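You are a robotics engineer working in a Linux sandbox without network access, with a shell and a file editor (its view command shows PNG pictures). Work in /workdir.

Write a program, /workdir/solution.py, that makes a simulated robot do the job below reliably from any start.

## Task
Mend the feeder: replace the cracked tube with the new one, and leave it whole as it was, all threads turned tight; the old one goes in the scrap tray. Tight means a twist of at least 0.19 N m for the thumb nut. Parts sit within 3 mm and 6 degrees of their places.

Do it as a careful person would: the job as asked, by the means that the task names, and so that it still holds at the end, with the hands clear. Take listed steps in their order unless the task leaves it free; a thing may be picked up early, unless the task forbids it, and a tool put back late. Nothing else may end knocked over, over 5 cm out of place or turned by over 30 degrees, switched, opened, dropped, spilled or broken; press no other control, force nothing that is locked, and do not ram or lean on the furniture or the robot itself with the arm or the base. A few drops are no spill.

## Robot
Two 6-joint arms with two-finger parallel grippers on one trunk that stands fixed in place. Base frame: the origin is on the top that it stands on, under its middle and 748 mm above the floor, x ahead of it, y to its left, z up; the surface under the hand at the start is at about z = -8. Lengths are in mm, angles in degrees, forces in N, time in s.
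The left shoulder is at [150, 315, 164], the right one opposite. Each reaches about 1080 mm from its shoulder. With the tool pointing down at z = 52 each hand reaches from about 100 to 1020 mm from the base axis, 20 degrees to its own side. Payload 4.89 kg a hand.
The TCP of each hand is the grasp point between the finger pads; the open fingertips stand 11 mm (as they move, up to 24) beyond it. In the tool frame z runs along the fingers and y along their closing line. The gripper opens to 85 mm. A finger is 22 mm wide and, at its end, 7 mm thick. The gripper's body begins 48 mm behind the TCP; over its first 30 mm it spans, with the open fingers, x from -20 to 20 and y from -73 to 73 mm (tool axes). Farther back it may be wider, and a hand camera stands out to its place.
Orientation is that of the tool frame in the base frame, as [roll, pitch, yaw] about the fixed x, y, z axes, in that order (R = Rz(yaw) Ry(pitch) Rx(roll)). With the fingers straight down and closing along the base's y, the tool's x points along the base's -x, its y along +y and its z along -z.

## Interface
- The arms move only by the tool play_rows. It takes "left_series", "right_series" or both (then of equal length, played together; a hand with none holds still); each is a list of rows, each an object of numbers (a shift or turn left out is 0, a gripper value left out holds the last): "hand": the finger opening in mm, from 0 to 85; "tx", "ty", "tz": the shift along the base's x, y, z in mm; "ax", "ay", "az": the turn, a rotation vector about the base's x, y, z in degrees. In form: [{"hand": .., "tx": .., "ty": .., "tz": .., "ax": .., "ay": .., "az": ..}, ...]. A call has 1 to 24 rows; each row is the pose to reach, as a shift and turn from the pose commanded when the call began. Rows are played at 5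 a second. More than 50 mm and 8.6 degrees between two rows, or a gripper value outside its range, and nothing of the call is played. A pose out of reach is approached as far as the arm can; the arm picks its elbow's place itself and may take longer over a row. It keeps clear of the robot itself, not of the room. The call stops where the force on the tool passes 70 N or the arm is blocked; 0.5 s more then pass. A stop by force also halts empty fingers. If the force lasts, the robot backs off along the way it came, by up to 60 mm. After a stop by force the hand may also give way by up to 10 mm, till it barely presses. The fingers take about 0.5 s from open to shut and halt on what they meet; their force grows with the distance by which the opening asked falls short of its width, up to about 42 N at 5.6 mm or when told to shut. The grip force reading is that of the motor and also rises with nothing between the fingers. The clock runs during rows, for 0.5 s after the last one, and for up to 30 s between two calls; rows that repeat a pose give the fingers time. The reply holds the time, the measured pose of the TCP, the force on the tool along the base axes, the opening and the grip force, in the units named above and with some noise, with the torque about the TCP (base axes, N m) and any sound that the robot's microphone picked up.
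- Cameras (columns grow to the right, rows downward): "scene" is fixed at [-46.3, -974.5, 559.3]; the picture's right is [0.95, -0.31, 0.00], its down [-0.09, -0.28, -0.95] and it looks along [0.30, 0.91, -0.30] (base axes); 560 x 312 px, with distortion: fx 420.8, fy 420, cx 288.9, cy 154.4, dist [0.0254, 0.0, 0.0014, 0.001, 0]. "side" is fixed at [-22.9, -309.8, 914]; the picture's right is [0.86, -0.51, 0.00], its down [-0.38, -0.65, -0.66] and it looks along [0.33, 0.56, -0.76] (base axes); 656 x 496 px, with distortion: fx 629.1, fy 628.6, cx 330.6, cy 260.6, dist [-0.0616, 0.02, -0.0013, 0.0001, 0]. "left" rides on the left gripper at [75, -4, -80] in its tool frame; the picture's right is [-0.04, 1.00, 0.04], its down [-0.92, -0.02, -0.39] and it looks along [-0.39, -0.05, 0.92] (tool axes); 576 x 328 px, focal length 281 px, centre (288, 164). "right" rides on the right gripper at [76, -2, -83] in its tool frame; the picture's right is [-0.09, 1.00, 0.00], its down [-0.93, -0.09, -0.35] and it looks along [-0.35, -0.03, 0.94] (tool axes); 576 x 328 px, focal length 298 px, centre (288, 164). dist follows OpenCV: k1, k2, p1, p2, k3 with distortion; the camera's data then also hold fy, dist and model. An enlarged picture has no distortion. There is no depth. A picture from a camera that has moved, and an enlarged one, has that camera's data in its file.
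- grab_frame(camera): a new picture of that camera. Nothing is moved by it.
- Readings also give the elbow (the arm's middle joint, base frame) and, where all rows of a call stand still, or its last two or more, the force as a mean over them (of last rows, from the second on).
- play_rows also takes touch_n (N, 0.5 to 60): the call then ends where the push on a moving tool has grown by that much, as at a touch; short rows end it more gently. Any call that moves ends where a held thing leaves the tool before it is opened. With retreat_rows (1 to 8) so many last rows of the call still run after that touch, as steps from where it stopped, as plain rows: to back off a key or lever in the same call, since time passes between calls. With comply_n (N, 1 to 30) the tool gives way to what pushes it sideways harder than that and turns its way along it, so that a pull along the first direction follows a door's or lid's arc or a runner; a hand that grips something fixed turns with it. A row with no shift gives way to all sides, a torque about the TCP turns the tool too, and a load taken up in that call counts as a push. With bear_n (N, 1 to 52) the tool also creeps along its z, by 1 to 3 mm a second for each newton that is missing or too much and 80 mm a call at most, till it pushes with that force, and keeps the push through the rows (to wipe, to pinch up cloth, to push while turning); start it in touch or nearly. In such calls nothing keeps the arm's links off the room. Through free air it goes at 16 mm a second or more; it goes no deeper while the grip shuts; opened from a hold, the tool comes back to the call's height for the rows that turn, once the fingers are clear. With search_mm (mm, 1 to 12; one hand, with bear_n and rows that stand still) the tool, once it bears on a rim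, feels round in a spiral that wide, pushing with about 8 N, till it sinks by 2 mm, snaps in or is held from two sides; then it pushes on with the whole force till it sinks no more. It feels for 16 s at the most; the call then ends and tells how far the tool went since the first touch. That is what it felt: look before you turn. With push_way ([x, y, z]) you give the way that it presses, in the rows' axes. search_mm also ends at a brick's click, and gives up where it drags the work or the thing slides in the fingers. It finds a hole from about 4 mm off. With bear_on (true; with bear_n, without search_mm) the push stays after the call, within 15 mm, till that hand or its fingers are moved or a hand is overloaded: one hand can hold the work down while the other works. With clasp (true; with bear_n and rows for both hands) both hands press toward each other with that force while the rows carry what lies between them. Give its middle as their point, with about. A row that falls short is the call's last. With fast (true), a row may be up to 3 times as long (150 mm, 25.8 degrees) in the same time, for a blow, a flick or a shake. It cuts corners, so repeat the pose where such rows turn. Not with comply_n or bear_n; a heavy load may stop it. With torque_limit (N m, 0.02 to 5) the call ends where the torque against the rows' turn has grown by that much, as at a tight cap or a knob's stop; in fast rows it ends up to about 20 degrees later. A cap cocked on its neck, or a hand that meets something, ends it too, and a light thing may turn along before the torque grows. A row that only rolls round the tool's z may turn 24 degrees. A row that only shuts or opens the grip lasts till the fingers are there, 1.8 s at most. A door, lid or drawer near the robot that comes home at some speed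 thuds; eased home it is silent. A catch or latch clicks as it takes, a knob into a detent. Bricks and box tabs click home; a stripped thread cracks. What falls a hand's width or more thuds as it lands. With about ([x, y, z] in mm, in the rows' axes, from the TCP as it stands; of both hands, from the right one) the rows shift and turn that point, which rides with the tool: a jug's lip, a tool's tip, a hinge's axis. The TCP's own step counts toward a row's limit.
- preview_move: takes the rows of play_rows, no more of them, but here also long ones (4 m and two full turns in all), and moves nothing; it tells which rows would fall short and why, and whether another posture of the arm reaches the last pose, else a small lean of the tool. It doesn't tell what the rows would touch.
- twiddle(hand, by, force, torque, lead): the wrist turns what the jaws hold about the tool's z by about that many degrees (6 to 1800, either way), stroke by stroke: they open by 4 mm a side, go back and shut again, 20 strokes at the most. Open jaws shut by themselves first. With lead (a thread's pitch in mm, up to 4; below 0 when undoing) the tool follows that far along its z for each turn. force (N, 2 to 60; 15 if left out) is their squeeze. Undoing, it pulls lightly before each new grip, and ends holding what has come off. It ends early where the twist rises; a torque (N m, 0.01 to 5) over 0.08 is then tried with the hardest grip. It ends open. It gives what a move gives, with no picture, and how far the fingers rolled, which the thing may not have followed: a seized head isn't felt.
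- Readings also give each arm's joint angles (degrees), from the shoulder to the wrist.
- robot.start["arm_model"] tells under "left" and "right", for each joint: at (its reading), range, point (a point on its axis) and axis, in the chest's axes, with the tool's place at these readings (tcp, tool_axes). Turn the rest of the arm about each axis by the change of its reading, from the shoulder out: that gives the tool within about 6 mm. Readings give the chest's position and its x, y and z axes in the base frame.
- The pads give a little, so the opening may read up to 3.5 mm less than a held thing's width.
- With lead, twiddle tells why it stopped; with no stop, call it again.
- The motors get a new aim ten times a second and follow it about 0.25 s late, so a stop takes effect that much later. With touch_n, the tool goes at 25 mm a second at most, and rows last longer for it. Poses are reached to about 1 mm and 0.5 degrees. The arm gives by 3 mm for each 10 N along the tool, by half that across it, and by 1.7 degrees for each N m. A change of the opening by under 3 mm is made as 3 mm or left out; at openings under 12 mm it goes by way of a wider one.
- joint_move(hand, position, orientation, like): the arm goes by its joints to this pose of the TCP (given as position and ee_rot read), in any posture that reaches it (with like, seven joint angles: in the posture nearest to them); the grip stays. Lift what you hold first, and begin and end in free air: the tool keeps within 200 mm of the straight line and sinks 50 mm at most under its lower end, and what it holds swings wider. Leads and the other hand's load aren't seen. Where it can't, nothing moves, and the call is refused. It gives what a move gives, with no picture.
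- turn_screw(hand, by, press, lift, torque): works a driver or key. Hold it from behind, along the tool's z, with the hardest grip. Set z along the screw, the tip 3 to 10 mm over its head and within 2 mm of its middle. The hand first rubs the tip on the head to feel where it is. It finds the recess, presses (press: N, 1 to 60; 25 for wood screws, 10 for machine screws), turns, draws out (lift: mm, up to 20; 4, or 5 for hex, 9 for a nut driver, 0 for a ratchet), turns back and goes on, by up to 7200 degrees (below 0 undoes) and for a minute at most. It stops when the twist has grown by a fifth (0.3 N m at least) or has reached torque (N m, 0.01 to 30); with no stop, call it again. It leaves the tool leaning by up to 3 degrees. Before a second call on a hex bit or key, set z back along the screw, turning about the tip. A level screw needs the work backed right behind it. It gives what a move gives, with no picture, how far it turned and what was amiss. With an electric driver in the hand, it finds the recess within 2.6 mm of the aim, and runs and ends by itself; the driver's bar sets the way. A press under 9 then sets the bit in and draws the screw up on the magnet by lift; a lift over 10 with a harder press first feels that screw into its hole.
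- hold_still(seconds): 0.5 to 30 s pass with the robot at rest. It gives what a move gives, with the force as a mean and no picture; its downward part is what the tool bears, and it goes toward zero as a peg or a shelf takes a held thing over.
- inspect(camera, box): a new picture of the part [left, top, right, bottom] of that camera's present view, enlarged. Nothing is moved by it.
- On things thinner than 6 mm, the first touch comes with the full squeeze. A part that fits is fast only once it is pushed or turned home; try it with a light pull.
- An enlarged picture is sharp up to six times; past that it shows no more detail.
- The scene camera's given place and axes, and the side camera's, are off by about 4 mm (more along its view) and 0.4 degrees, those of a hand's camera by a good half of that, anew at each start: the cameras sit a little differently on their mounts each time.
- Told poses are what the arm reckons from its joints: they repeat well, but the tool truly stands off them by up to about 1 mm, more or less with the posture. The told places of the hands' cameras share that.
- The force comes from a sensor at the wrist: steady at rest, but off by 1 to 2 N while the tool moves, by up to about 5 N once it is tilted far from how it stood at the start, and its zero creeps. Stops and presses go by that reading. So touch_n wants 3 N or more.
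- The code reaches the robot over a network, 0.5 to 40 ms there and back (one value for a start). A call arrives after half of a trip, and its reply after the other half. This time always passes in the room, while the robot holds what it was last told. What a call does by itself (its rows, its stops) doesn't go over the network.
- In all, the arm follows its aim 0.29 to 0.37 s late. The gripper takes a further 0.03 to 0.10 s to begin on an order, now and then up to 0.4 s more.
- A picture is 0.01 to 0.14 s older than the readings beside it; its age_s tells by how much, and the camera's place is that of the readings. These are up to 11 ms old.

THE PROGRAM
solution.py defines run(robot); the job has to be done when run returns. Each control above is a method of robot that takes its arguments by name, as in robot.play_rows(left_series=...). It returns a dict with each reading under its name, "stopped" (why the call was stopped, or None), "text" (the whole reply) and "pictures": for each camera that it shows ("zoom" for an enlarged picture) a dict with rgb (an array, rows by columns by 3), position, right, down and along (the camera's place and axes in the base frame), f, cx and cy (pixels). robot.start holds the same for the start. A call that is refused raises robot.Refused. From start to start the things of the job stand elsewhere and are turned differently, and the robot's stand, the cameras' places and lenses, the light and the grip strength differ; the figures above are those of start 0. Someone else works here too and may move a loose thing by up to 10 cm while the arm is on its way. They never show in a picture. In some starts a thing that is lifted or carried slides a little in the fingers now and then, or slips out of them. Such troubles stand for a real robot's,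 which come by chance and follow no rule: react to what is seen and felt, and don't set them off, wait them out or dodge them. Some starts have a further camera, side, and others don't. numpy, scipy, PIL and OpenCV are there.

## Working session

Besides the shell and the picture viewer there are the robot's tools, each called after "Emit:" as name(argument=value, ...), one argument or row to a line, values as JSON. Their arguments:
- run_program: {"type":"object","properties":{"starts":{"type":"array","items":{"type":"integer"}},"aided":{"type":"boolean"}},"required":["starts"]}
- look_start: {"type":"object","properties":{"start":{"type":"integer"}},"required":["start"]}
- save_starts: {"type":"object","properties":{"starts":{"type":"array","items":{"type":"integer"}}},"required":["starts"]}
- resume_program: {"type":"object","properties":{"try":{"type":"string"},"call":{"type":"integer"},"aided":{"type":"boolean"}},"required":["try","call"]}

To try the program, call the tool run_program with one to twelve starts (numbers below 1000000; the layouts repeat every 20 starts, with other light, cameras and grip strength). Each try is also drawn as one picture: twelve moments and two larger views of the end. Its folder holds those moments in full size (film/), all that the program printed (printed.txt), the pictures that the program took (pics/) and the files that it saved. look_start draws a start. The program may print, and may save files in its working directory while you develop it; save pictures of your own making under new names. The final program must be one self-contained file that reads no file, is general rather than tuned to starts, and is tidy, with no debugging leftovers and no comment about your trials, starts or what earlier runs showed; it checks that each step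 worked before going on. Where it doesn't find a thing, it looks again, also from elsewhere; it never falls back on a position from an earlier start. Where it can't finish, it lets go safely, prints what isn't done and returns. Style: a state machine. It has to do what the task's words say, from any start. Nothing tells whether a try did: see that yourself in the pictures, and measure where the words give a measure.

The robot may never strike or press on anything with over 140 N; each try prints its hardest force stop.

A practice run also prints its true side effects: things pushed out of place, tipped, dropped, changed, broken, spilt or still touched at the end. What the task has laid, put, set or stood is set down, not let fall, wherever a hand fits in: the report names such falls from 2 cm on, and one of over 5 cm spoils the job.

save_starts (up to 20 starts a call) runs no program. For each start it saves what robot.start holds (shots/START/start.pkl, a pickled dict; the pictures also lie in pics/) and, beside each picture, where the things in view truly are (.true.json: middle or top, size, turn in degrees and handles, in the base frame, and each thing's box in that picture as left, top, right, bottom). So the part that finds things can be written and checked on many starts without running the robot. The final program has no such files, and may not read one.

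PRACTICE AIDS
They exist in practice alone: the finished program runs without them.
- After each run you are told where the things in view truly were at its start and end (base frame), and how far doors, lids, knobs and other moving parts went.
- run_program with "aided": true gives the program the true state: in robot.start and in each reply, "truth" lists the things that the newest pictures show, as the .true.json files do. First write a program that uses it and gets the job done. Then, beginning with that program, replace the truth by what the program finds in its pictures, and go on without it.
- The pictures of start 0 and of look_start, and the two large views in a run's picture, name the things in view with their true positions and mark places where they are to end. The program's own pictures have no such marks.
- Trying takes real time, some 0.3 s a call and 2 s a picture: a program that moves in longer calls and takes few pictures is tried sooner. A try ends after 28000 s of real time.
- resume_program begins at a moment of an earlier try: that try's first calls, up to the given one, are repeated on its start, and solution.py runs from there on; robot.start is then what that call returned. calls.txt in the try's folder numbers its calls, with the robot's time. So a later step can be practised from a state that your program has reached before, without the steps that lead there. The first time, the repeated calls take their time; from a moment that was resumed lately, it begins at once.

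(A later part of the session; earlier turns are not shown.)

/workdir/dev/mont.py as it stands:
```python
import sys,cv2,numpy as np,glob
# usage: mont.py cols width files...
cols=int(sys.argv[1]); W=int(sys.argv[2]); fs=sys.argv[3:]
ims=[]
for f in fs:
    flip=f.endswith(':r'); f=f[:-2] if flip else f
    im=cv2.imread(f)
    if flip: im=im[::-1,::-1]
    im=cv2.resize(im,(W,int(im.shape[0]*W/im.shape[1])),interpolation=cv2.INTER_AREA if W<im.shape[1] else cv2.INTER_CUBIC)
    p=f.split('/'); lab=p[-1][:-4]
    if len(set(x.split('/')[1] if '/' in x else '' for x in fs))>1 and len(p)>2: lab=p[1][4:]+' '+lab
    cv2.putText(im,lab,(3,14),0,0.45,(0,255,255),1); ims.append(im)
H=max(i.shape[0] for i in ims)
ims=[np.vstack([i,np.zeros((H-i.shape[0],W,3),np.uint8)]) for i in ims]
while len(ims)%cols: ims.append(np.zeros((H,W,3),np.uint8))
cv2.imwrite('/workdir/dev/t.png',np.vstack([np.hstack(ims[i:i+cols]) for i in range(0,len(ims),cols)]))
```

Emit:
run_program(
  starts=[20,22,24,25,26,27,30,31,33,35,37,38],
  aided=true,
)

```text
start 20: the program ran to its end; ended at 9 s after 9 calls; force stops 0; side effects: none; picture: runs/009_start20/film.png
truly, at the start (base frame, mm): feeder dish middle [209.0, 158.0, 77.0], turned -110.0 degrees; new tube middle [308.0, -21.0, 20.0], turned 160.0 degrees; perch collar middle [209.0, 158.0, 69.0], turned -110.0 degrees; short tube middle [209.0, 158.0, 93.0], turned -110.0 degrees; feeder roof middle [209.0, 158.0, 132.0], turned -110.0 degrees; thumb nut middle [209.0, 158.0, 166.0], turned -110.0 degrees; cracked tube middle [209.0, 158.0, 36.0], turned -110.0 degrees; scrap tray top [228.0, 362.0, -4.0], turned -82.0 degrees; leaflet middle [489.0, 49.0, 122.0], turned -77.0 degrees; bird seed carton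 middle [477.0, 613.0, 80.0], turned -46.0 degrees
truly, at the end (base frame, mm): feeder dish middle [209.0, 158.0, 77.0], turned -110.0 degrees; new tube middle [308.0, -21.0, 20.0], turned 160.0 degrees; perch collar middle [209.0, 158.0, 69.0], turned -110.0 degrees; short tube middle [209.0, 158.0, 93.0], turned -110.0 degrees; feeder roof middle [209.0, 158.0, 132.0], turned -110.0 degrees; thumb nut middle [209.0, 158.0, 166.0], turned -110.0 degrees; cracked tube middle [209.0, 158.0, 36.0], turned -110.0 degrees; scrap tray top [228.0, 362.0, -4.0], turned -82.0 degrees

start 22: the program ran to its end; ended at 8 s after 9 calls; force stops 0; side effects: none; picture: runs/009_start22/film.png
truly, at the start (base frame, mm): feeder dish middle [188.0, 71.0, 83.0], turned -66.0 degrees; new tube middle [95.0, -111.0, 26.0], turned -108.0 degrees; perch collar middle [188.0, 71.0, 75.0], turned -66.0 degrees; short tube middle [188.0, 71.0, 99.0], turned -66.0 degrees; feeder roof middle [188.0, 71.0, 138.0], turned -66.0 degrees; thumb nut middle [188.0, 71.0, 172.0], turned -66.0 degrees; cracked tube middle [188.0, 71.0, 42.0], turned -66.0 degrees; scrap tray top [231.0, 313.0, 2.0], turned -85.0 degrees; leaflet middle [498.0, -67.0, 130.0], turned -85.0 degrees; bird seed carton middle [509.0, 544.0, 58.0], turned -33.0 degrees
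truly, at the end (base frame, mm): feeder dish middle [188.0, 71.0, 83.0], turned -66.0 degrees; new tube middle [95.0, -111.0, 26.0], turned -108.0 degrees; perch collar middle [188.0, 71.0, 75.0], turned -66.0 degrees; short tube middle [188.0, 71.0, 99.0], turned -66.0 degrees; feeder roof middle [188.0, 71.0, 138.0], turned -66.0 degrees; thumb nut middle [188.0, 71.0, 172.0], turned -66.0 degrees; cracked tube middle [188.0, 71.0, 42.0], turned -66.0 degrees; scrap tray top [231.0, 313.0, 2.0], turned -85.0 degrees

start 24: the program ran to its end; ended at 9 s after 9 calls; force stops 0; side effects: none; picture: runs/009_start24/film.png
truly, at the start (base frame, mm): feeder dish middle [233.0, 80.0, 92.0], turned -97.0 degrees; new tube middle [269.0, -98.0, 29.0], turned -154.0 degrees; perch collar middle [233.0, 80.0, 83.0], turned -97.0 degrees; short tube middle [233.0, 80.0, 109.0], turned -97.0 degrees; feeder roof middle [233.0, 80.0, 152.0], turned -97.0 degrees; thumb nut middle [233.0, 80.0, 189.0], turned -97.0 degrees; cracked tube middle [233.0, 80.0, 48.0], turned -97.0 degrees; scrap tray top [362.0, 292.0, 3.0], turned -90.0 degrees; leaflet middle [522.0, -90.0, 131.0], turned -94.0 degrees; bird seed carton middle [697.0, 491.0, 86.0], turned -85.0 degrees; scrap tray middle [362.0, 292.0, 13.0], turned -90.0 degrees
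truly, at the end (base frame, mm): feeder dish middle [233.0, 80.0, 92.0], turned -97.0 degrees; new tube middle [269.0, -98.0, 29.0], turned -154.0 degrees; perch collar middle [233.0, 80.0, 83.0], turned -97.0 degrees; short tube middle [233.0, 80.0, 109.0], turned -97.0 degrees; feeder roof middle [233.0, 80.0, 152.0], turned -97.0 degrees; thumb nut middle [233.0, 80.0, 189.0], turned -97.0 degrees; cracked tube middle [233.0, 80.0, 48.0], turned -97.0 degrees; scrap tray top [362.0, 292.0, 3.0], turned -90.0 degrees

start 25: the program ran to its end; ended at 8 s after 9 calls; force stops 0; side effects: none; picture: runs/009_start25/film.png
truly, at the start (base frame, mm): feeder dish middle [303.0, -107.0, 86.0], turned -17.0 degrees; new tube middle [273.0, -274.0, 22.0], turned -50.0 degrees; perch collar middle [303.0, -107.0, 76.0], turned -17.0 degrees; short tube middle [303.0, -107.0, 103.0], turned -17.0 degrees; feeder roof middle [303.0, -107.0, 146.0], turned -17.0 degrees; thumb nut middle [303.0, -107.0, 183.0], turned -17.0 degrees; cracked tube middle [303.0, -107.0, 40.0], turned -17.0 degrees; scrap tray top [247.0, 201.0, -5.0], turned -65.0 degrees; leaflet middle [567.0, 29.0, 131.0], turned -80.0 degrees
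truly, at the end (base frame, mm): feeder dish middle [303.0, -107.0, 86.0], turned -17.0 degrees; new tube middle [273.0, -274.0, 22.0], turned -50.0 degrees; perch collar middle [303.0, -107.0, 76.0], turned -17.0 degrees; short tube middle [303.0, -107.0, 103.0], turned -17.0 degrees; feeder roof middle [303.0, -107.0, 146.0], turned -17.0 degrees; thumb nut middle [303.0, -107.0, 183.0], turned -17.0 degrees; cracked tube middle [303.0, -107.0, 40.0], turned -17.0 degrees; scrap tray top [247.0, 201.0, -5.0], turned -65.0 degrees

start 26: the program ran to its end; ended at 8 s after 9 calls; force stops 0; side effects: none; picture: runs/009_start26/film.png
truly, at the start (base frame, mm): feeder dish middle [305.0, 54.0, 96.0], turned -92.0 degrees; new tube middle [291.0, -103.0, 30.0], turned -154.0 degrees; perch collar middle [305.0, 54.0, 87.0], turned -92.0 degrees; short tube middle [305.0, 54.0, 114.0], turned -92.0 degrees; feeder roof middle [305.0, 54.0, 159.0], turned -92.0 degrees; thumb nut middle [305.0, 54.0, 198.0], turned -92.0 degrees; cracked tube middle [305.0, 54.0, 49.0], turned -92.0 degrees; scrap tray top [351.0, 295.0, 2.0], turned -104.0 degrees; leaflet middle [570.0, 53.0, 125.0], turned -80.0 degrees; bird seed carton middle [603.0, 427.0, 61.0], turned 73.0 degrees; scrap tray middle [351.0, 295.0, 12.0], turned -104.0 degrees
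truly, at the end (base frame, mm): feeder dish middle [305.0, 54.0, 96.0], turned -92.0 degrees; new tube middle [291.0, -103.0, 30.0], turned -154.0 degrees; perch collar middle [305.0, 54.0, 87.0], turned -92.0 degrees; short tube middle [305.0, 54.0, 114.0], turned -92.0 degrees; feeder roof middle [305.0, 54.0, 159.0], turned -92.0 degrees; thumb nut middle [305.0, 54.0, 198.0], turned -92.0 degrees; cracked tube middle [305.0, 54.0, 49.0], turned -92.0 degrees; scrap tray top [351.0, 295.0, 2.0], turned -104.0 degrees

start 27: the program ran to its end; ended at 9 s after 9 calls; force stops 0; side effects: none; picture: runs/009_start27/film.png
truly, at the start (base frame, mm): feeder dish middle [232.0, -166.0, 81.0], turned -90.0 degrees; new tube middle [18.0, -237.0, 22.0], turned 74.0 degrees; perch collar middle [232.0, -166.0, 72.0], turned -90.0 degrees; short tube middle [232.0, -166.0, 97.0], turned -90.0 degrees; feeder roof middle [232.0, -166.0, 136.0], turned -90.0 degrees; thumb nut middle [232.0, -166.0, 170.0], turned -90.0 degrees; cracked tube middle [232.0, -166.0, 39.0], turned -90.0 degrees; scrap tray top [307.0, 130.0, -2.0], turned -112.0 degrees; leaflet middle [470.0, -133.0, 136.0], turned -110.0 degrees; scrap tray middle [307.0, 130.0, 8.0], turned -112.0 degrees
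truly, at the end (base frame, mm): feeder dish middle [232.0, -166.0, 81.0], turned -90.0 degrees; new tube middle [18.0, -237.0, 22.0], turned 74.0 degrees; perch collar middle [232.0, -166.0, 72.0], turned -90.0 degrees; short tube middle [232.0, -166.0, 97.0], turned -90.0 degrees; feeder roof middle [232.0, -166.0, 136.0], turned -90.0 degrees; thumb nut middle [232.0, -166.0, 170.0], turned -90.0 degrees; cracked tube middle [232.0, -166.0, 39.0], turned -90.0 degrees; scrap tray top [307.0, 130.0, -2.0], turned -112.0 degrees

start 30: the program ran to its end; ended at 8 s after 9 calls; force stops 0; side effects: none; picture: runs/009_start30/film.png
truly, at the start (base frame, mm): feeder dish middle [194.0, 263.0, 82.0], turned -88.0 degrees; new tube middle [183.0, 24.0, 24.0], turned -73.0 degrees; perch collar middle [195.0, 263.0, 74.0], turned -88.0 degrees; short tube middle [195.0, 263.0, 98.0], turned -88.0 degrees; feeder roof middle [195.0, 263.0, 137.0], turned -87.0 degrees; thumb nut middle [194.0, 263.0, 171.0], turned -88.0 degrees; cracked tube middle [195.0, 263.0, 41.0], turned -88.0 degrees; scrap tray top [265.0, 466.0, 1.0], turned -97.0 degrees; leaflet middle [516.0, 112.0, 138.0], turned -94.0 degrees; bird seed carton middle [523.0, 582.0, 90.0], turned -43.0 degrees
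truly, at the end (base frame, mm): feeder dish middle [194.0, 263.0, 82.0], turned -88.0 degrees; new tube middle [183.0, 24.0, 24.0], turned -73.0 degrees; perch collar middle [195.0, 263.0, 74.0], turned -88.0 degrees; short tube middle [195.0, 263.0, 98.0], turned -88.0 degrees; feeder roof middle [195.0, 263.0, 137.0], turned -87.0 degrees; thumb nut middle [194.0, 263.0, 171.0], turned -88.0 degrees; cracked tube middle [195.0, 263.0, 41.0], turned -88.0 degrees; scrap tray top [265.0, 466.0, 1.0], turned -97.0 degrees

start 31: the program ran to its end; ended at 8 s after 9 calls; force stops 0; side effects: none; picture: runs/009_start31/film.png
truly, at the start (base frame, mm): feeder dish middle [346.0, -65.0, 88.0], turned -143.0 degrees; new tube middle [246.0, -275.0, 27.0], turned -136.0 degrees; perch collar middle [346.0, -65.0, 80.0], turned -143.0 degrees; short tube middle [346.0, -65.0, 105.0], turned -143.0 degrees; feeder roof middle [346.0, -65.0, 147.0], turned -143.0 degrees; thumb nut middle [346.0, -65.0, 182.0], turned -143.0 degrees; cracked tube middle [346.0, -65.0, 45.0], turned -143.0 degrees; scrap tray top [279.0, 198.0, 2.0], turned -72.0 degrees; leaflet middle [568.0, 64.0, 137.0], turned -73.0 degrees; bird seed carton middle [477.0, 434.0, 59.0], turned -91.0 degrees; scrap tray middle [279.0, 198.0, 12.0], turned -72.0 degrees
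truly, at the end (base frame, mm): feeder dish middle [346.0, -65.0, 88.0], turned -143.0 degrees; new tube middle [246.0, -275.0, 27.0], turned -136.0 degrees; perch collar middle [346.0, -65.0, 80.0], turned -143.0 degrees; short tube middle [346.0, -65.0, 105.0], turned -143.0 degrees; feeder roof middle [346.0, -65.0, 147.0], turned -143.0 degrees; thumb nut middle [346.0, -65.0, 182.0], turned -143.0 degrees; cracked tube middle [346.0, -65.0, 45.0], turned -143.0 degrees; scrap tray top [279.0, 198.0, 2.0], turned -72.0 degrees

start 33: the program ran to its end; ended at 9 s after 9 calls; force stops 0; side effects: none; picture: runs/009_start33/film.png
truly, at the start (base frame, mm): feeder dish middle [225.0, 90.0, 80.0], turned -82.0 degrees; new tube middle [372.0, 34.0, 22.0], turned 40.0 degrees; perch collar middle [225.0, 90.0, 71.0], turned -82.0 degrees; short tube middle [225.0, 90.0, 95.0], turned -82.0 degrees; feeder roof middle [225.0, 90.0, 134.0], turned -82.0 degrees; thumb nut middle [225.0, 90.0, 168.0], turned -82.0 degrees; cracked tube middle [225.0, 90.0, 39.0], turned -82.0 degrees; scrap tray top [341.0, 359.0, -2.0], turned -114.0 degrees; leaflet middle [578.0, 54.0, 127.0], turned -90.0 degrees; bird seed carton middle [625.0, 542.0, 89.0], turned -57.0 degrees; scrap tray middle [341.0, 359.0, 9.0], turned -114.0 degrees
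truly, at the end (base frame, mm): feeder dish middle [225.0, 90.0, 80.0], turned -82.0 degrees; new tube middle [372.0, 34.0, 22.0], turned 40.0 degrees; perch collar middle [225.0, 90.0, 71.0], turned -82.0 degrees; short tube middle [225.0, 90.0, 95.0], turned -82.0 degrees; feeder roof middle [225.0, 90.0, 134.0], turned -82.0 degrees; thumb nut middle [225.0, 90.0, 168.0], turned -82.0 degrees; cracked tube middle [225.0, 90.0, 39.0], turned -82.0 degrees; scrap tray top [341.0, 359.0, -2.0], turned -114.0 degrees

start 35: the program ran to its end; ended at 9 s after 9 calls; force stops 0; side effects: none; picture: runs/009_start35/film.png
truly, at the start (base frame, mm): feeder dish middle [302.0, 149.0, 78.0], turned -73.0 degrees; new tube middle [229.0, -25.0, 20.0], turned 68.0 degrees; perch collar middle [302.0, 149.0, 69.0], turned -73.0 degrees; short tube middle [302.0, 149.0, 94.0], turned -73.0 degrees; feeder roof middle [302.0, 149.0, 133.0], turned -73.0 degrees; thumb nut middle [302.0, 149.0, 167.0], turned -73.0 degrees; cracked tube middle [302.0, 149.0, 37.0], turned -73.0 degrees; scrap tray top [318.0, 486.0, -4.0], turned -104.0 degrees; bird seed carton middle [564.0, 654.0, 78.0], turned -19.0 degrees; leaflet middle [572.0, 164.0, 128.0], turned -92.0 degrees; scrap tray middle [318.0, 486.0, 6.0], turned -104.0 degrees
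truly, at the end (base frame, mm): feeder dish middle [302.0, 149.0, 78.0], turned -73.0 degrees; new tube middle [229.0, -25.0, 20.0], turned 68.0 degrees; perch collar middle [302.0, 149.0, 69.0], turned -73.0 degrees; short tube middle [302.0, 149.0, 94.0], turned -73.0 degrees; feeder roof middle [302.0, 149.0, 133.0], turned -73.0 degrees; thumb nut middle [302.0, 149.0, 167.0], turned -73.0 degrees; cracked tube middle [302.0, 149.0, 37.0], turned -73.0 degrees; scrap tray top [318.0, 486.0, -4.0], turned -104.0 degrees

start 37: the program ran to its end; ended at 8 s after 9 calls; force stops 0; side effects: none; picture: runs/009_start37/film.png
truly, at the start (base frame, mm): feeder dish middle [251.0, -163.0, 87.0], turned -27.0 degrees; new tube middle [92.0, -212.0, 25.0], turned -126.0 degrees; perch collar middle [251.0, -163.0, 78.0], turned -27.0 degrees; short tube middle [251.0, -163.0, 104.0], turned -27.0 degrees; feeder roof middle [251.0, -163.0, 145.0], turned -27.0 degrees; thumb nut middle [251.0, -163.0, 181.0], turned -27.0 degrees; cracked tube middle [251.0, -163.0, 43.0], turned -27.0 degrees; scrap tray top [357.0, 131.0, 0.0], turned -74.0 degrees; leaflet middle [570.0, -223.0, 127.0], turned -84.0 degrees
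truly, at the end (base frame, mm): feeder dish middle [251.0, -163.0, 87.0], turned -27.0 degrees; new tube middle [92.0, -212.0, 25.0], turned -126.0 degrees; perch collar middle [251.0, -163.0, 78.0], turned -27.0 degrees; short tube middle [251.0, -163.0, 104.0], turned -27.0 degrees; feeder roof middle [251.0, -163.0, 145.0], turned -27.0 degrees; thumb nut middle [251.0, -163.0, 181.0], turned -27.0 degrees; cracked tube middle [251.0, -163.0, 43.0], turned -27.0 degrees; scrap tray top [357.0, 131.0, 0.0], turned -74.0 degrees

start 38: the program ran to its end; ended at 8 s after 9 calls; force stops 0; side effects: none; picture: runs/009_start38/film.png
truly, at the start (base frame, mm): feeder dish middle [218.0, 151.0, 91.0], turned -101.0 degrees; new tube middle [210.0, -50.0, 26.0], turned 38.0 degrees; perch collar middle [218.0, 151.0, 81.0], turned -101.0 degrees; short tube middle [218.0, 151.0, 108.0], turned -101.0 degrees; feeder roof middle [218.0, 151.0, 152.0], turned -101.0 degrees; thumb nut middle [218.0, 151.0, 190.0], turned -101.0 degrees; cracked tube middle [218.0, 151.0, 45.0], turned -101.0 degrees; scrap tray top [284.0, 377.0, -2.0], turned -81.0 degrees; leaflet middle [517.0, 161.0, 131.0], turned -87.0 degrees; bird seed carton middle [563.0, 525.0, 58.0], turned 146.0 degrees
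truly, at the end (base frame, mm): feeder dish middle [218.0, 151.0, 91.0], turned -101.0 degrees; new tube middle [210.0, -50.0, 26.0], turned 38.0 degrees; perch collar middle [218.0, 151.0, 81.0], turned -101.0 degrees; short tube middle [218.0, 151.0, 108.0], turned -101.0 degrees; feeder roof middle [218.0, 151.0, 152.0], turned -101.0 degrees; thumb nut middle [218.0, 151.0, 190.0], turned -101.0 degrees; cracked tube middle [218.0, 151.0, 45.0], turned -101.0 degrees; scrap tray top [284.0, 377.0, -2.0], turned -81.0 degrees
```

```bash
cd /workdir; r=runs/009_start; python3 dev/mont.py 4 480 $(for s in 20 22 26 27 30 37; do ls $r$s/pics/*.png | grep -v /000_ | sed 's/$/:r/'; done)
```

```text
(no output)
```

View /workdir/dev/t.png

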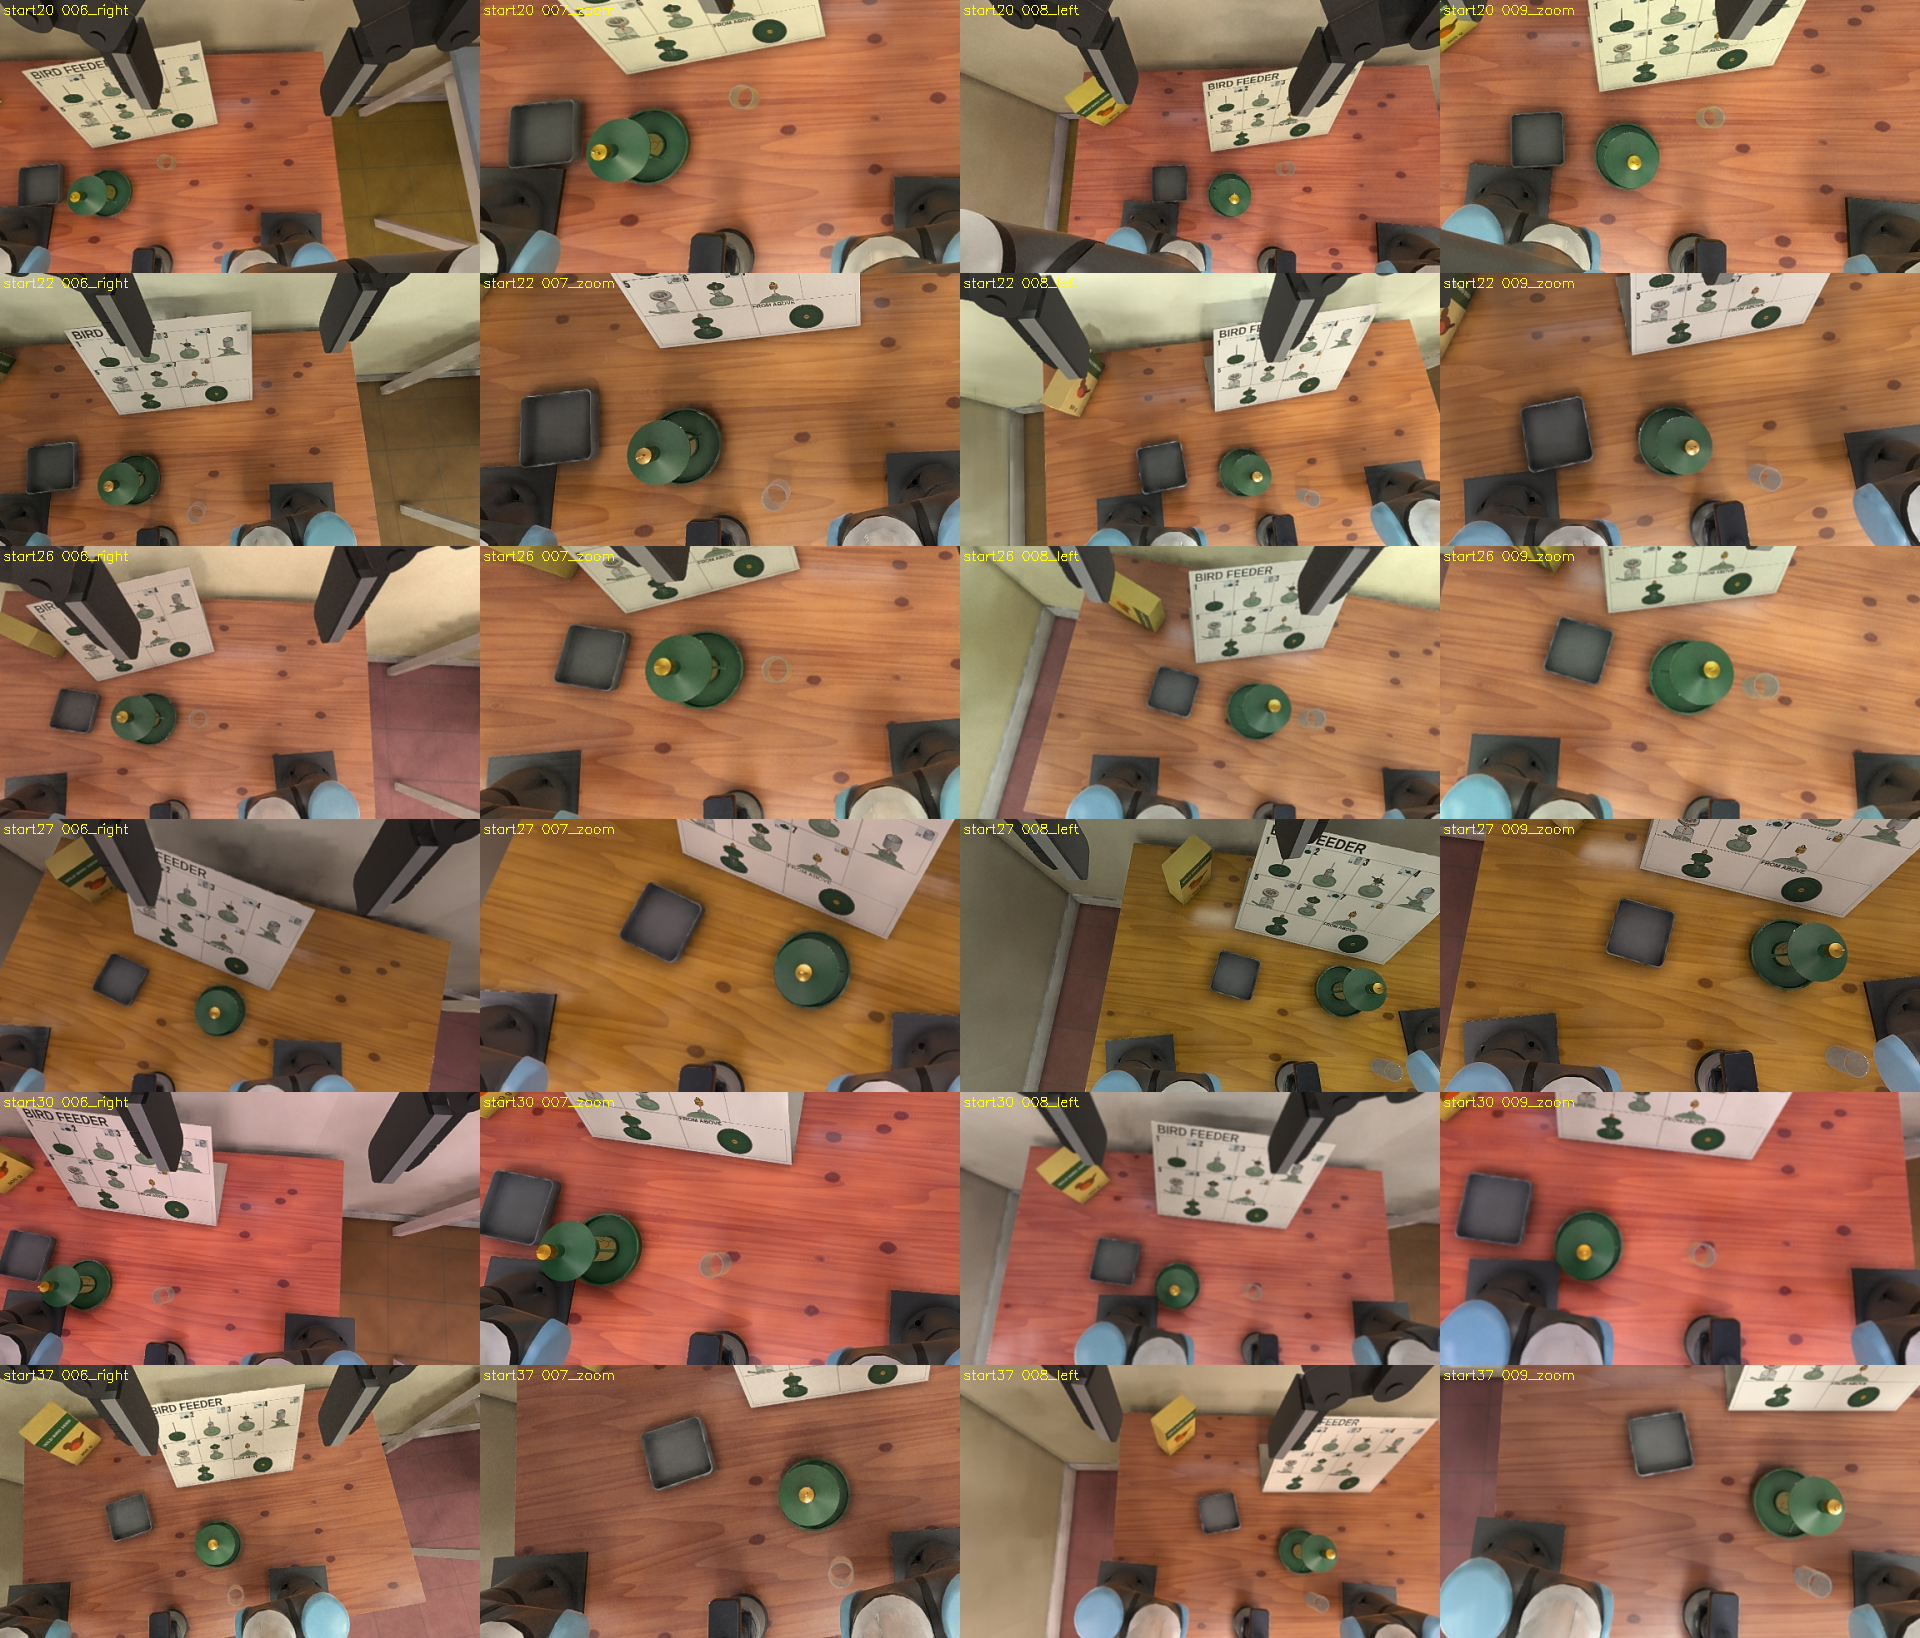

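```bash
cd /workdir && ls dev dev/src runs && wc dev/src/*.py
```

```text
dev:
_sol.py
common.py
g1.py
g2.py
g3.py
lib0.py
m_left.png
m_right.png
m_scene.png
m_side.png
mont.py
src
t.png

dev/src:
a_head.py
b_shapes.py
c_vision.py
e_arm.py
f_plan.py

runs:
002_start0
003_start0
004_start0
005_start0
006_start0
007_start12
007_start6
007_start9
008_start12
009_start20
009_start22
009_start24
009_start25
009_start26
009_start27
009_start30
009_start31
009_start33
009_start35
009_start37
009_start38
   85   316  2308 dev/src/a_head.py
  181  1194  8781 dev/src/b_shapes.py
  210  1247 10369 dev/src/c_vision.py
  181  1121  9447 dev/src/e_arm.py
  118   714  5855 dev/src/f_plan.py
  775  4592 36760 total
```

```bash
cd /workdir && cat dev/src/a_head.py dev/src/b_shapes.py
```

```text
"""Mend the bird feeder: take it apart, swap the cracked tube and build it up again.

Things are found by fitting their outlines to the edges in the hand cameras' pictures.
A tool pose is (x, y, z, yaw, tilt): the fingers close along a level line, yaw is the heading
of the hand and tilt is how far the fingers lean from straight down toward that heading.
Lengths are in mm, angles in degrees, forces in N and torques in N m.
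"""
from dataclasses import dataclass, replace
from functools import cached_property
from itertools import product

import cv2
import numpy as np
from scipy.spatial.transform import Rotation

UP = np.array([0.0, 0.0, 1.0])


class Trouble(Exception):
    """A step did not work out."""


class Slipped(Trouble):
    """The held part has left the fingers."""


# ------------------------------------------------------------------ geometry

def unit(v):
    return v / np.maximum(np.linalg.norm(v, axis=-1, keepdims=True), 1e-9)


def wrap(angle, period=360.0):
    return (angle + period / 2) % period - period / 2


def heading(yaw):
    a = np.radians(yaw)
    return np.stack([np.cos(a), np.sin(a), np.zeros_like(a)], -1)


def bearing(v):
    return np.degrees(np.arctan2(v[..., 1], v[..., 0]))


def turn(vector):
    """The matrix of a rotation vector."""
    return cv2.Rodrigues(np.radians(np.asarray(vector, float)))[0]


def level_distance(a, b):
    return np.linalg.norm(np.asarray(a)[..., :2] - np.asarray(b)[..., :2], axis=-1)


def grid(*ranges):
    return np.stack(np.meshgrid(*ranges, indexing="ij"), -1).reshape(-1, len(ranges)).astype(float)


def span(half, step):
    n = int(half // step)
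    return np.arange(-n, n + 1) * step


def tool_axes(pose):
    """The tool's x, y and z axes as columns, for one pose or an array of them."""
    ahead = heading(pose[..., 3])
    tilt = np.radians(pose[..., 4])[..., None]
    x = -ahead * np.cos(tilt) - UP * np.sin(tilt)
    z = ahead * np.sin(tilt) - UP * np.cos(tilt)
    return np.stack([x, heading(pose[..., 3] + 90), z], -1)


def raised(pose, height):
    return pose + [0, 0, height, 0, 0]


def at_height(pose, z):
    return raised(pose, z - pose[2])


def fingertip(gap):
    """How far the fingertips stand beyond the TCP at this opening."""
    return np.sqrt(57.15 ** 2 - (gap / 2 - 5.5) ** 2) - 32.9


# -------------------------------------------------------------------- shapes

@dataclass(frozen=True)
class Shape:
    """A thing at scale 1, measured along its axis from its foot."""
    radius: float       # the room that it takes
    height: float
    walls: tuple = ()   # cone frusta (lower radius, lower z, upper radius, upper z)
    rims: tuple = ()    # circular edges (radius, z)
    bars: tuple = ()    # level rods along its x (from, to, radius, z)
    lines: tuple = ()   # straight edges (from, to)
    hoops: tuple = ()   # further bulk to keep off (inner radius, outer radius, lower z, upper z)
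    tint: str = ""
    clear: bool = False
    seat: float = 0.0   # height of its foot over the table in the whole feeder
    width: float = 0.0  # diameter where it is gripped
    grip: float = 0.0   # height of the fingers' lowest point in that grip
    tilt: float = 0.0   # lean of the tool that keeps the palm off the rod


def tube_shape(height, seat, grip, clear):
    return Shape(23.6, height, walls=((23.55, 0, 23.55, height),),
                 rims=tuple(product((23.5, 21.1), (0.0, height))), clear=clear,
                 seat=seat, width=47.1, grip=grip, tilt=45)


def loop(*corners):
    return tuple(zip(corners, corners[1:] + corners[:1]))


def square(half, z):
    return loop((half, half, z), (-half, half, z), (-half, -half, z), (half, -half, z))


SHAPES = {
    "dish": Shape(72.5, 170.5, walls=((71, 0, 71, 5), (25.5, 5, 25.5, 16), (2.9, 21, 2.9, 169.3)),
                  rims=((72, 20.7), (68.1, 20.7), (25.5, 16)), hoops=((68, 72.5, 0, 21),), tint="green"),
    "cracked tube": tube_shape(55.8, seat=16.3, grip=25, clear=False),
    "new tube": tube_shape(55.8, seat=16.3, grip=25, clear=True),
    "collar": Shape(60, 20.4, walls=((19.9, 0, 19.9, 5.5), (25.8, 5.5, 25.8, 14.9), (19.9, 14.9, 19.9, 20.4)),
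                    rims=((19.7, 0.3), (25.8, 5.5), (25.8, 14.9), (16.4, 20.4)),
                    bars=((27, 58, 3.2, 10.2), (-58, -27, 3.2, 10.2)),
                    tint="green", seat=66.6, width=51.6, grip=3, tilt=45),
    "short tube": tube_shape(39.2, seat=81.5, grip=12, clear=True),
    "ring": Shape(26, 13, walls=((19.9, 0, 19.9, 5.6), (25.9, 5.6, 25.9, 13)),
                  rims=((25.9, 5.6), (25.9, 13), (16.4, 13), (7, 13), (19.7, 0), (16.4, 0), (7, 0)),
                  seat=115.2, width=51.6, grip=3.5),
    "roof": Shape(52, 38.9, walls=((52, 0, 52, 2.1), (52, 2.1, 11.9, 21.5), (11.9, 21.5, 11.9, 38.4)),
                  rims=((52, 0.2), (52, 2.1), (11.9, 21.5), (11.8, 38.3), (3.3, 38.8)),
                  tint="green", seat=120.8, width=23.8, grip=24),
    "nut": Shape(12, 28, walls=((12, 0, 12, 14),), rims=((11.95, 0), (11.95, 14)),
                 hoops=((0, 8, 14, 28),), seat=159.7, width=24, grip=2.5),
    "tray": Shape(80, 27, lines=square(61, 27) + square(57, 27),
                  hoops=((0, 66, 0, 4), (50, 66, 0, 32)), tint="dark"),
    "leaflet": Shape(210, 262, tint="pale",
                     lines=loop((0, 207, 2), (0, -207, 2), (132, -207, 262), (132, 207, 262))),
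}
FOUND_ORDER = ("dish", "cracked tube", "collar", "short tube", "ring", "roof", "nut")
MENDED_ORDER = ("dish", "new tube", "collar", "short tube", "ring", "roof", "nut")


@dataclass(frozen=True)
class Body:
    """A thing with its foot's place, its axes (as columns) and its scale."""
    name: str
    at: np.ndarray
    axes: np.ndarray
    scale: float

    @property
    def shape(self):
        return SHAPES[self.name]

    @property
    def middle(self):
        return self.point(self.shape.height / 2)

    @property
    def lean(self):
        return np.degrees(np.arccos(np.clip(self.axes[2, 2], -1, 1)))

    def point(self, z):
        return self.at + self.axes[:, 2] * z * self.scale

    def place(self, local):
        return self.at + self.scale * local @ self.axes.T

    def local(self, points):
        return (points - self.at) @ self.axes / self.scale

    def moved(self, shift=(0, 0, 0), rotation=(0, 0, 0)):
        """The body shifted, and turned about its middle."""
        spin = turn(rotation)
        return replace(self, at=self.middle + spin @ (self.at - self.middle) + shift,
                       axes=spin @ self.axes)

    def seen_from(self, origin, axes):
        """The body in the frame that has this origin and these axes."""
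        return replace(self, at=(self.at - origin) @ axes, axes=axes.T @ self.axes)

    def riding_on(self, origin, axes):
        return replace(self, at=origin + axes @ self.at, axes=axes @ self.axes)

    def corners(self, margin=0.0):
        r, extra = self.shape.radius + margin, margin / 2
        return self.place(grid((-r, r), (-r, r), (-extra, self.shape.height + extra)))

    def balls(self):
        """Small balls (x, y, z, radius) over its outermost edges."""
        local = [(r - 3) * heading(np.arange(0, 360, 30.0)) + np.clip(z, 3, self.shape.height - 3) * UP
                 for wall in self.shape.walls for r, z in (wall[:2], wall[2:])]
        local += [np.linspace((x0, 0, z), (x1, 0, z), 4) for x0, x1, _, z in self.shape.bars]
        points = self.place(np.concatenate(local))
        return np.c_[points, np.full(len(points), 4.0)]

    def distance(self, points):
        x, y, z = np.moveaxis(self.local(points), -1, 0)
        if self.name == "leaflet":
            beyond = np.array([0.45 * z - 0.89 * x, np.abs(y) - 210, z - self.shape.height])
            return self.scale * np.linalg.norm(np.maximum(beyond, 0), axis=0) - 8
        r = np.maximum(np.abs(x), np.abs(y)) if self.name == "tray" else np.hypot(x, y)
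        hoops = [(0, max(r0, r1), z0, z1) for r0, z0, r1, z1 in self.shape.walls] + list(self.shape.hoops)
        gaps = [np.hypot(r - np.clip(r, r0, r1), z - np.clip(z, z0, z1)) for r0, r1, z0, z1 in hoops]
        gaps += [np.hypot(x - np.clip(x, x0, x1), np.hypot(y, z - z0)) - r0 - 1
                 for x0, x1, r0, z0 in self.shape.bars]
        return self.scale * np.min(gaps, 0)

    def outline(self, eye, step):
        """Points and tangents, in its own frame, of the edges that it shows to an eye."""
        eye = self.local(eye)
        pieces = [line(np.array(a), np.array(b), step) for a, b in self.shape.lines]
        for r, z in self.shape.rims:
            angles = np.linspace(0, 360, int(np.clip(2 * np.pi * r / step, 10, 96)), endpoint=False)
            pieces.append((r * heading(angles) + z * UP, heading(angles + 90)))
        for r0, z0, r1, z1 in self.shape.walls:
            cosine = (r0 + (r1 - r0) * (eye[2] - z0) / (z1 - z0)) / max(np.hypot(*eye[:2]), 1e-6)
            if abs(cosine) < 1 and z1 - z0 > 6:
                for side in (-1, 1):
                    out = heading(bearing(eye) + side * np.degrees(np.arccos(cosine)))
                    pieces.append(line(r0 * out + z0 * UP, r1 * out + z1 * UP, step))
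        for x0, x1, r, z in self.shape.bars:
            out = r * unit(np.cross([1, 0, 0], eye - z * UP))
            pieces += [line(side * out + [x0, 0, z], side * out + [x1, 0, z], step) for side in (-1, 1)]
        return [np.concatenate(column) for column in zip(*pieces)]

    def hides(self, points, eye):
        hidden = np.zeros(len(points), bool)
        if not self.shape.clear:
            start = self.local(points)
            ray = self.local(eye) - start
            for r0, z0, r1, z1 in self.shape.walls:
                hidden |= crosses_frustum(start, ray, r0 - 0.4, z0 + 0.2, r1 - 0.4, z1 - 0.2)
            for x0, x1, r, z in self.shape.bars:
                hidden |= crosses_frustum((start - z * UP)[:, ::-1], ray[:, ::-1], r - 0.4, x0, r - 0.4, x1)
        return hidden


def line(a, b, step):
    n = int(np.clip(np.linalg.norm(b - a) / step, 2, 40))
    return a + np.outer((np.arange(n) + 0.5) / n, b - a), np.tile(unit(b - a), (n, 1))


def crosses_frustum(start, ray, r0, z0, r1, z1):
    """Which of the segments start .. start + ray pass through a frustum on the z axis."""
    rise = np.where(np.abs(ray[:, 2]) < 1e-6, 1e-6, ray[:, 2])
    first, last = np.clip(np.sort([(z0 - start[:, 2]) / rise, (z1 - start[:, 2]) / rise], 0), 0, 1)
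    slope = (r1 - r0) / (z1 - z0)
    radius, growth = r0 + slope * (start[:, 2] - z0), slope * rise
    a = (ray[:, :2] ** 2).sum(1) - growth ** 2
    b = (ray[:, :2] * start[:, :2]).sum(1) - radius * growth
    c = (start[:, :2] ** 2).sum(1) - radius ** 2
    t = np.array([first, last, np.clip(-b / np.maximum(a, 1e-9), first, last)])
    return (last > first) & ((a * t * t + 2 * b * t + c).min(0) < 0)


def crosses_box(start, ray, corner, opposite):
    ray = np.where(np.abs(ray) < 1e-6, 1e-6, ray)
    t = np.sort([(np.array(corner) - start) / ray, (np.array(opposite) - start) / ray], 0)
    return np.maximum(t[0].max(1), 0) < np.minimum(t[1].min(1), 1)
```

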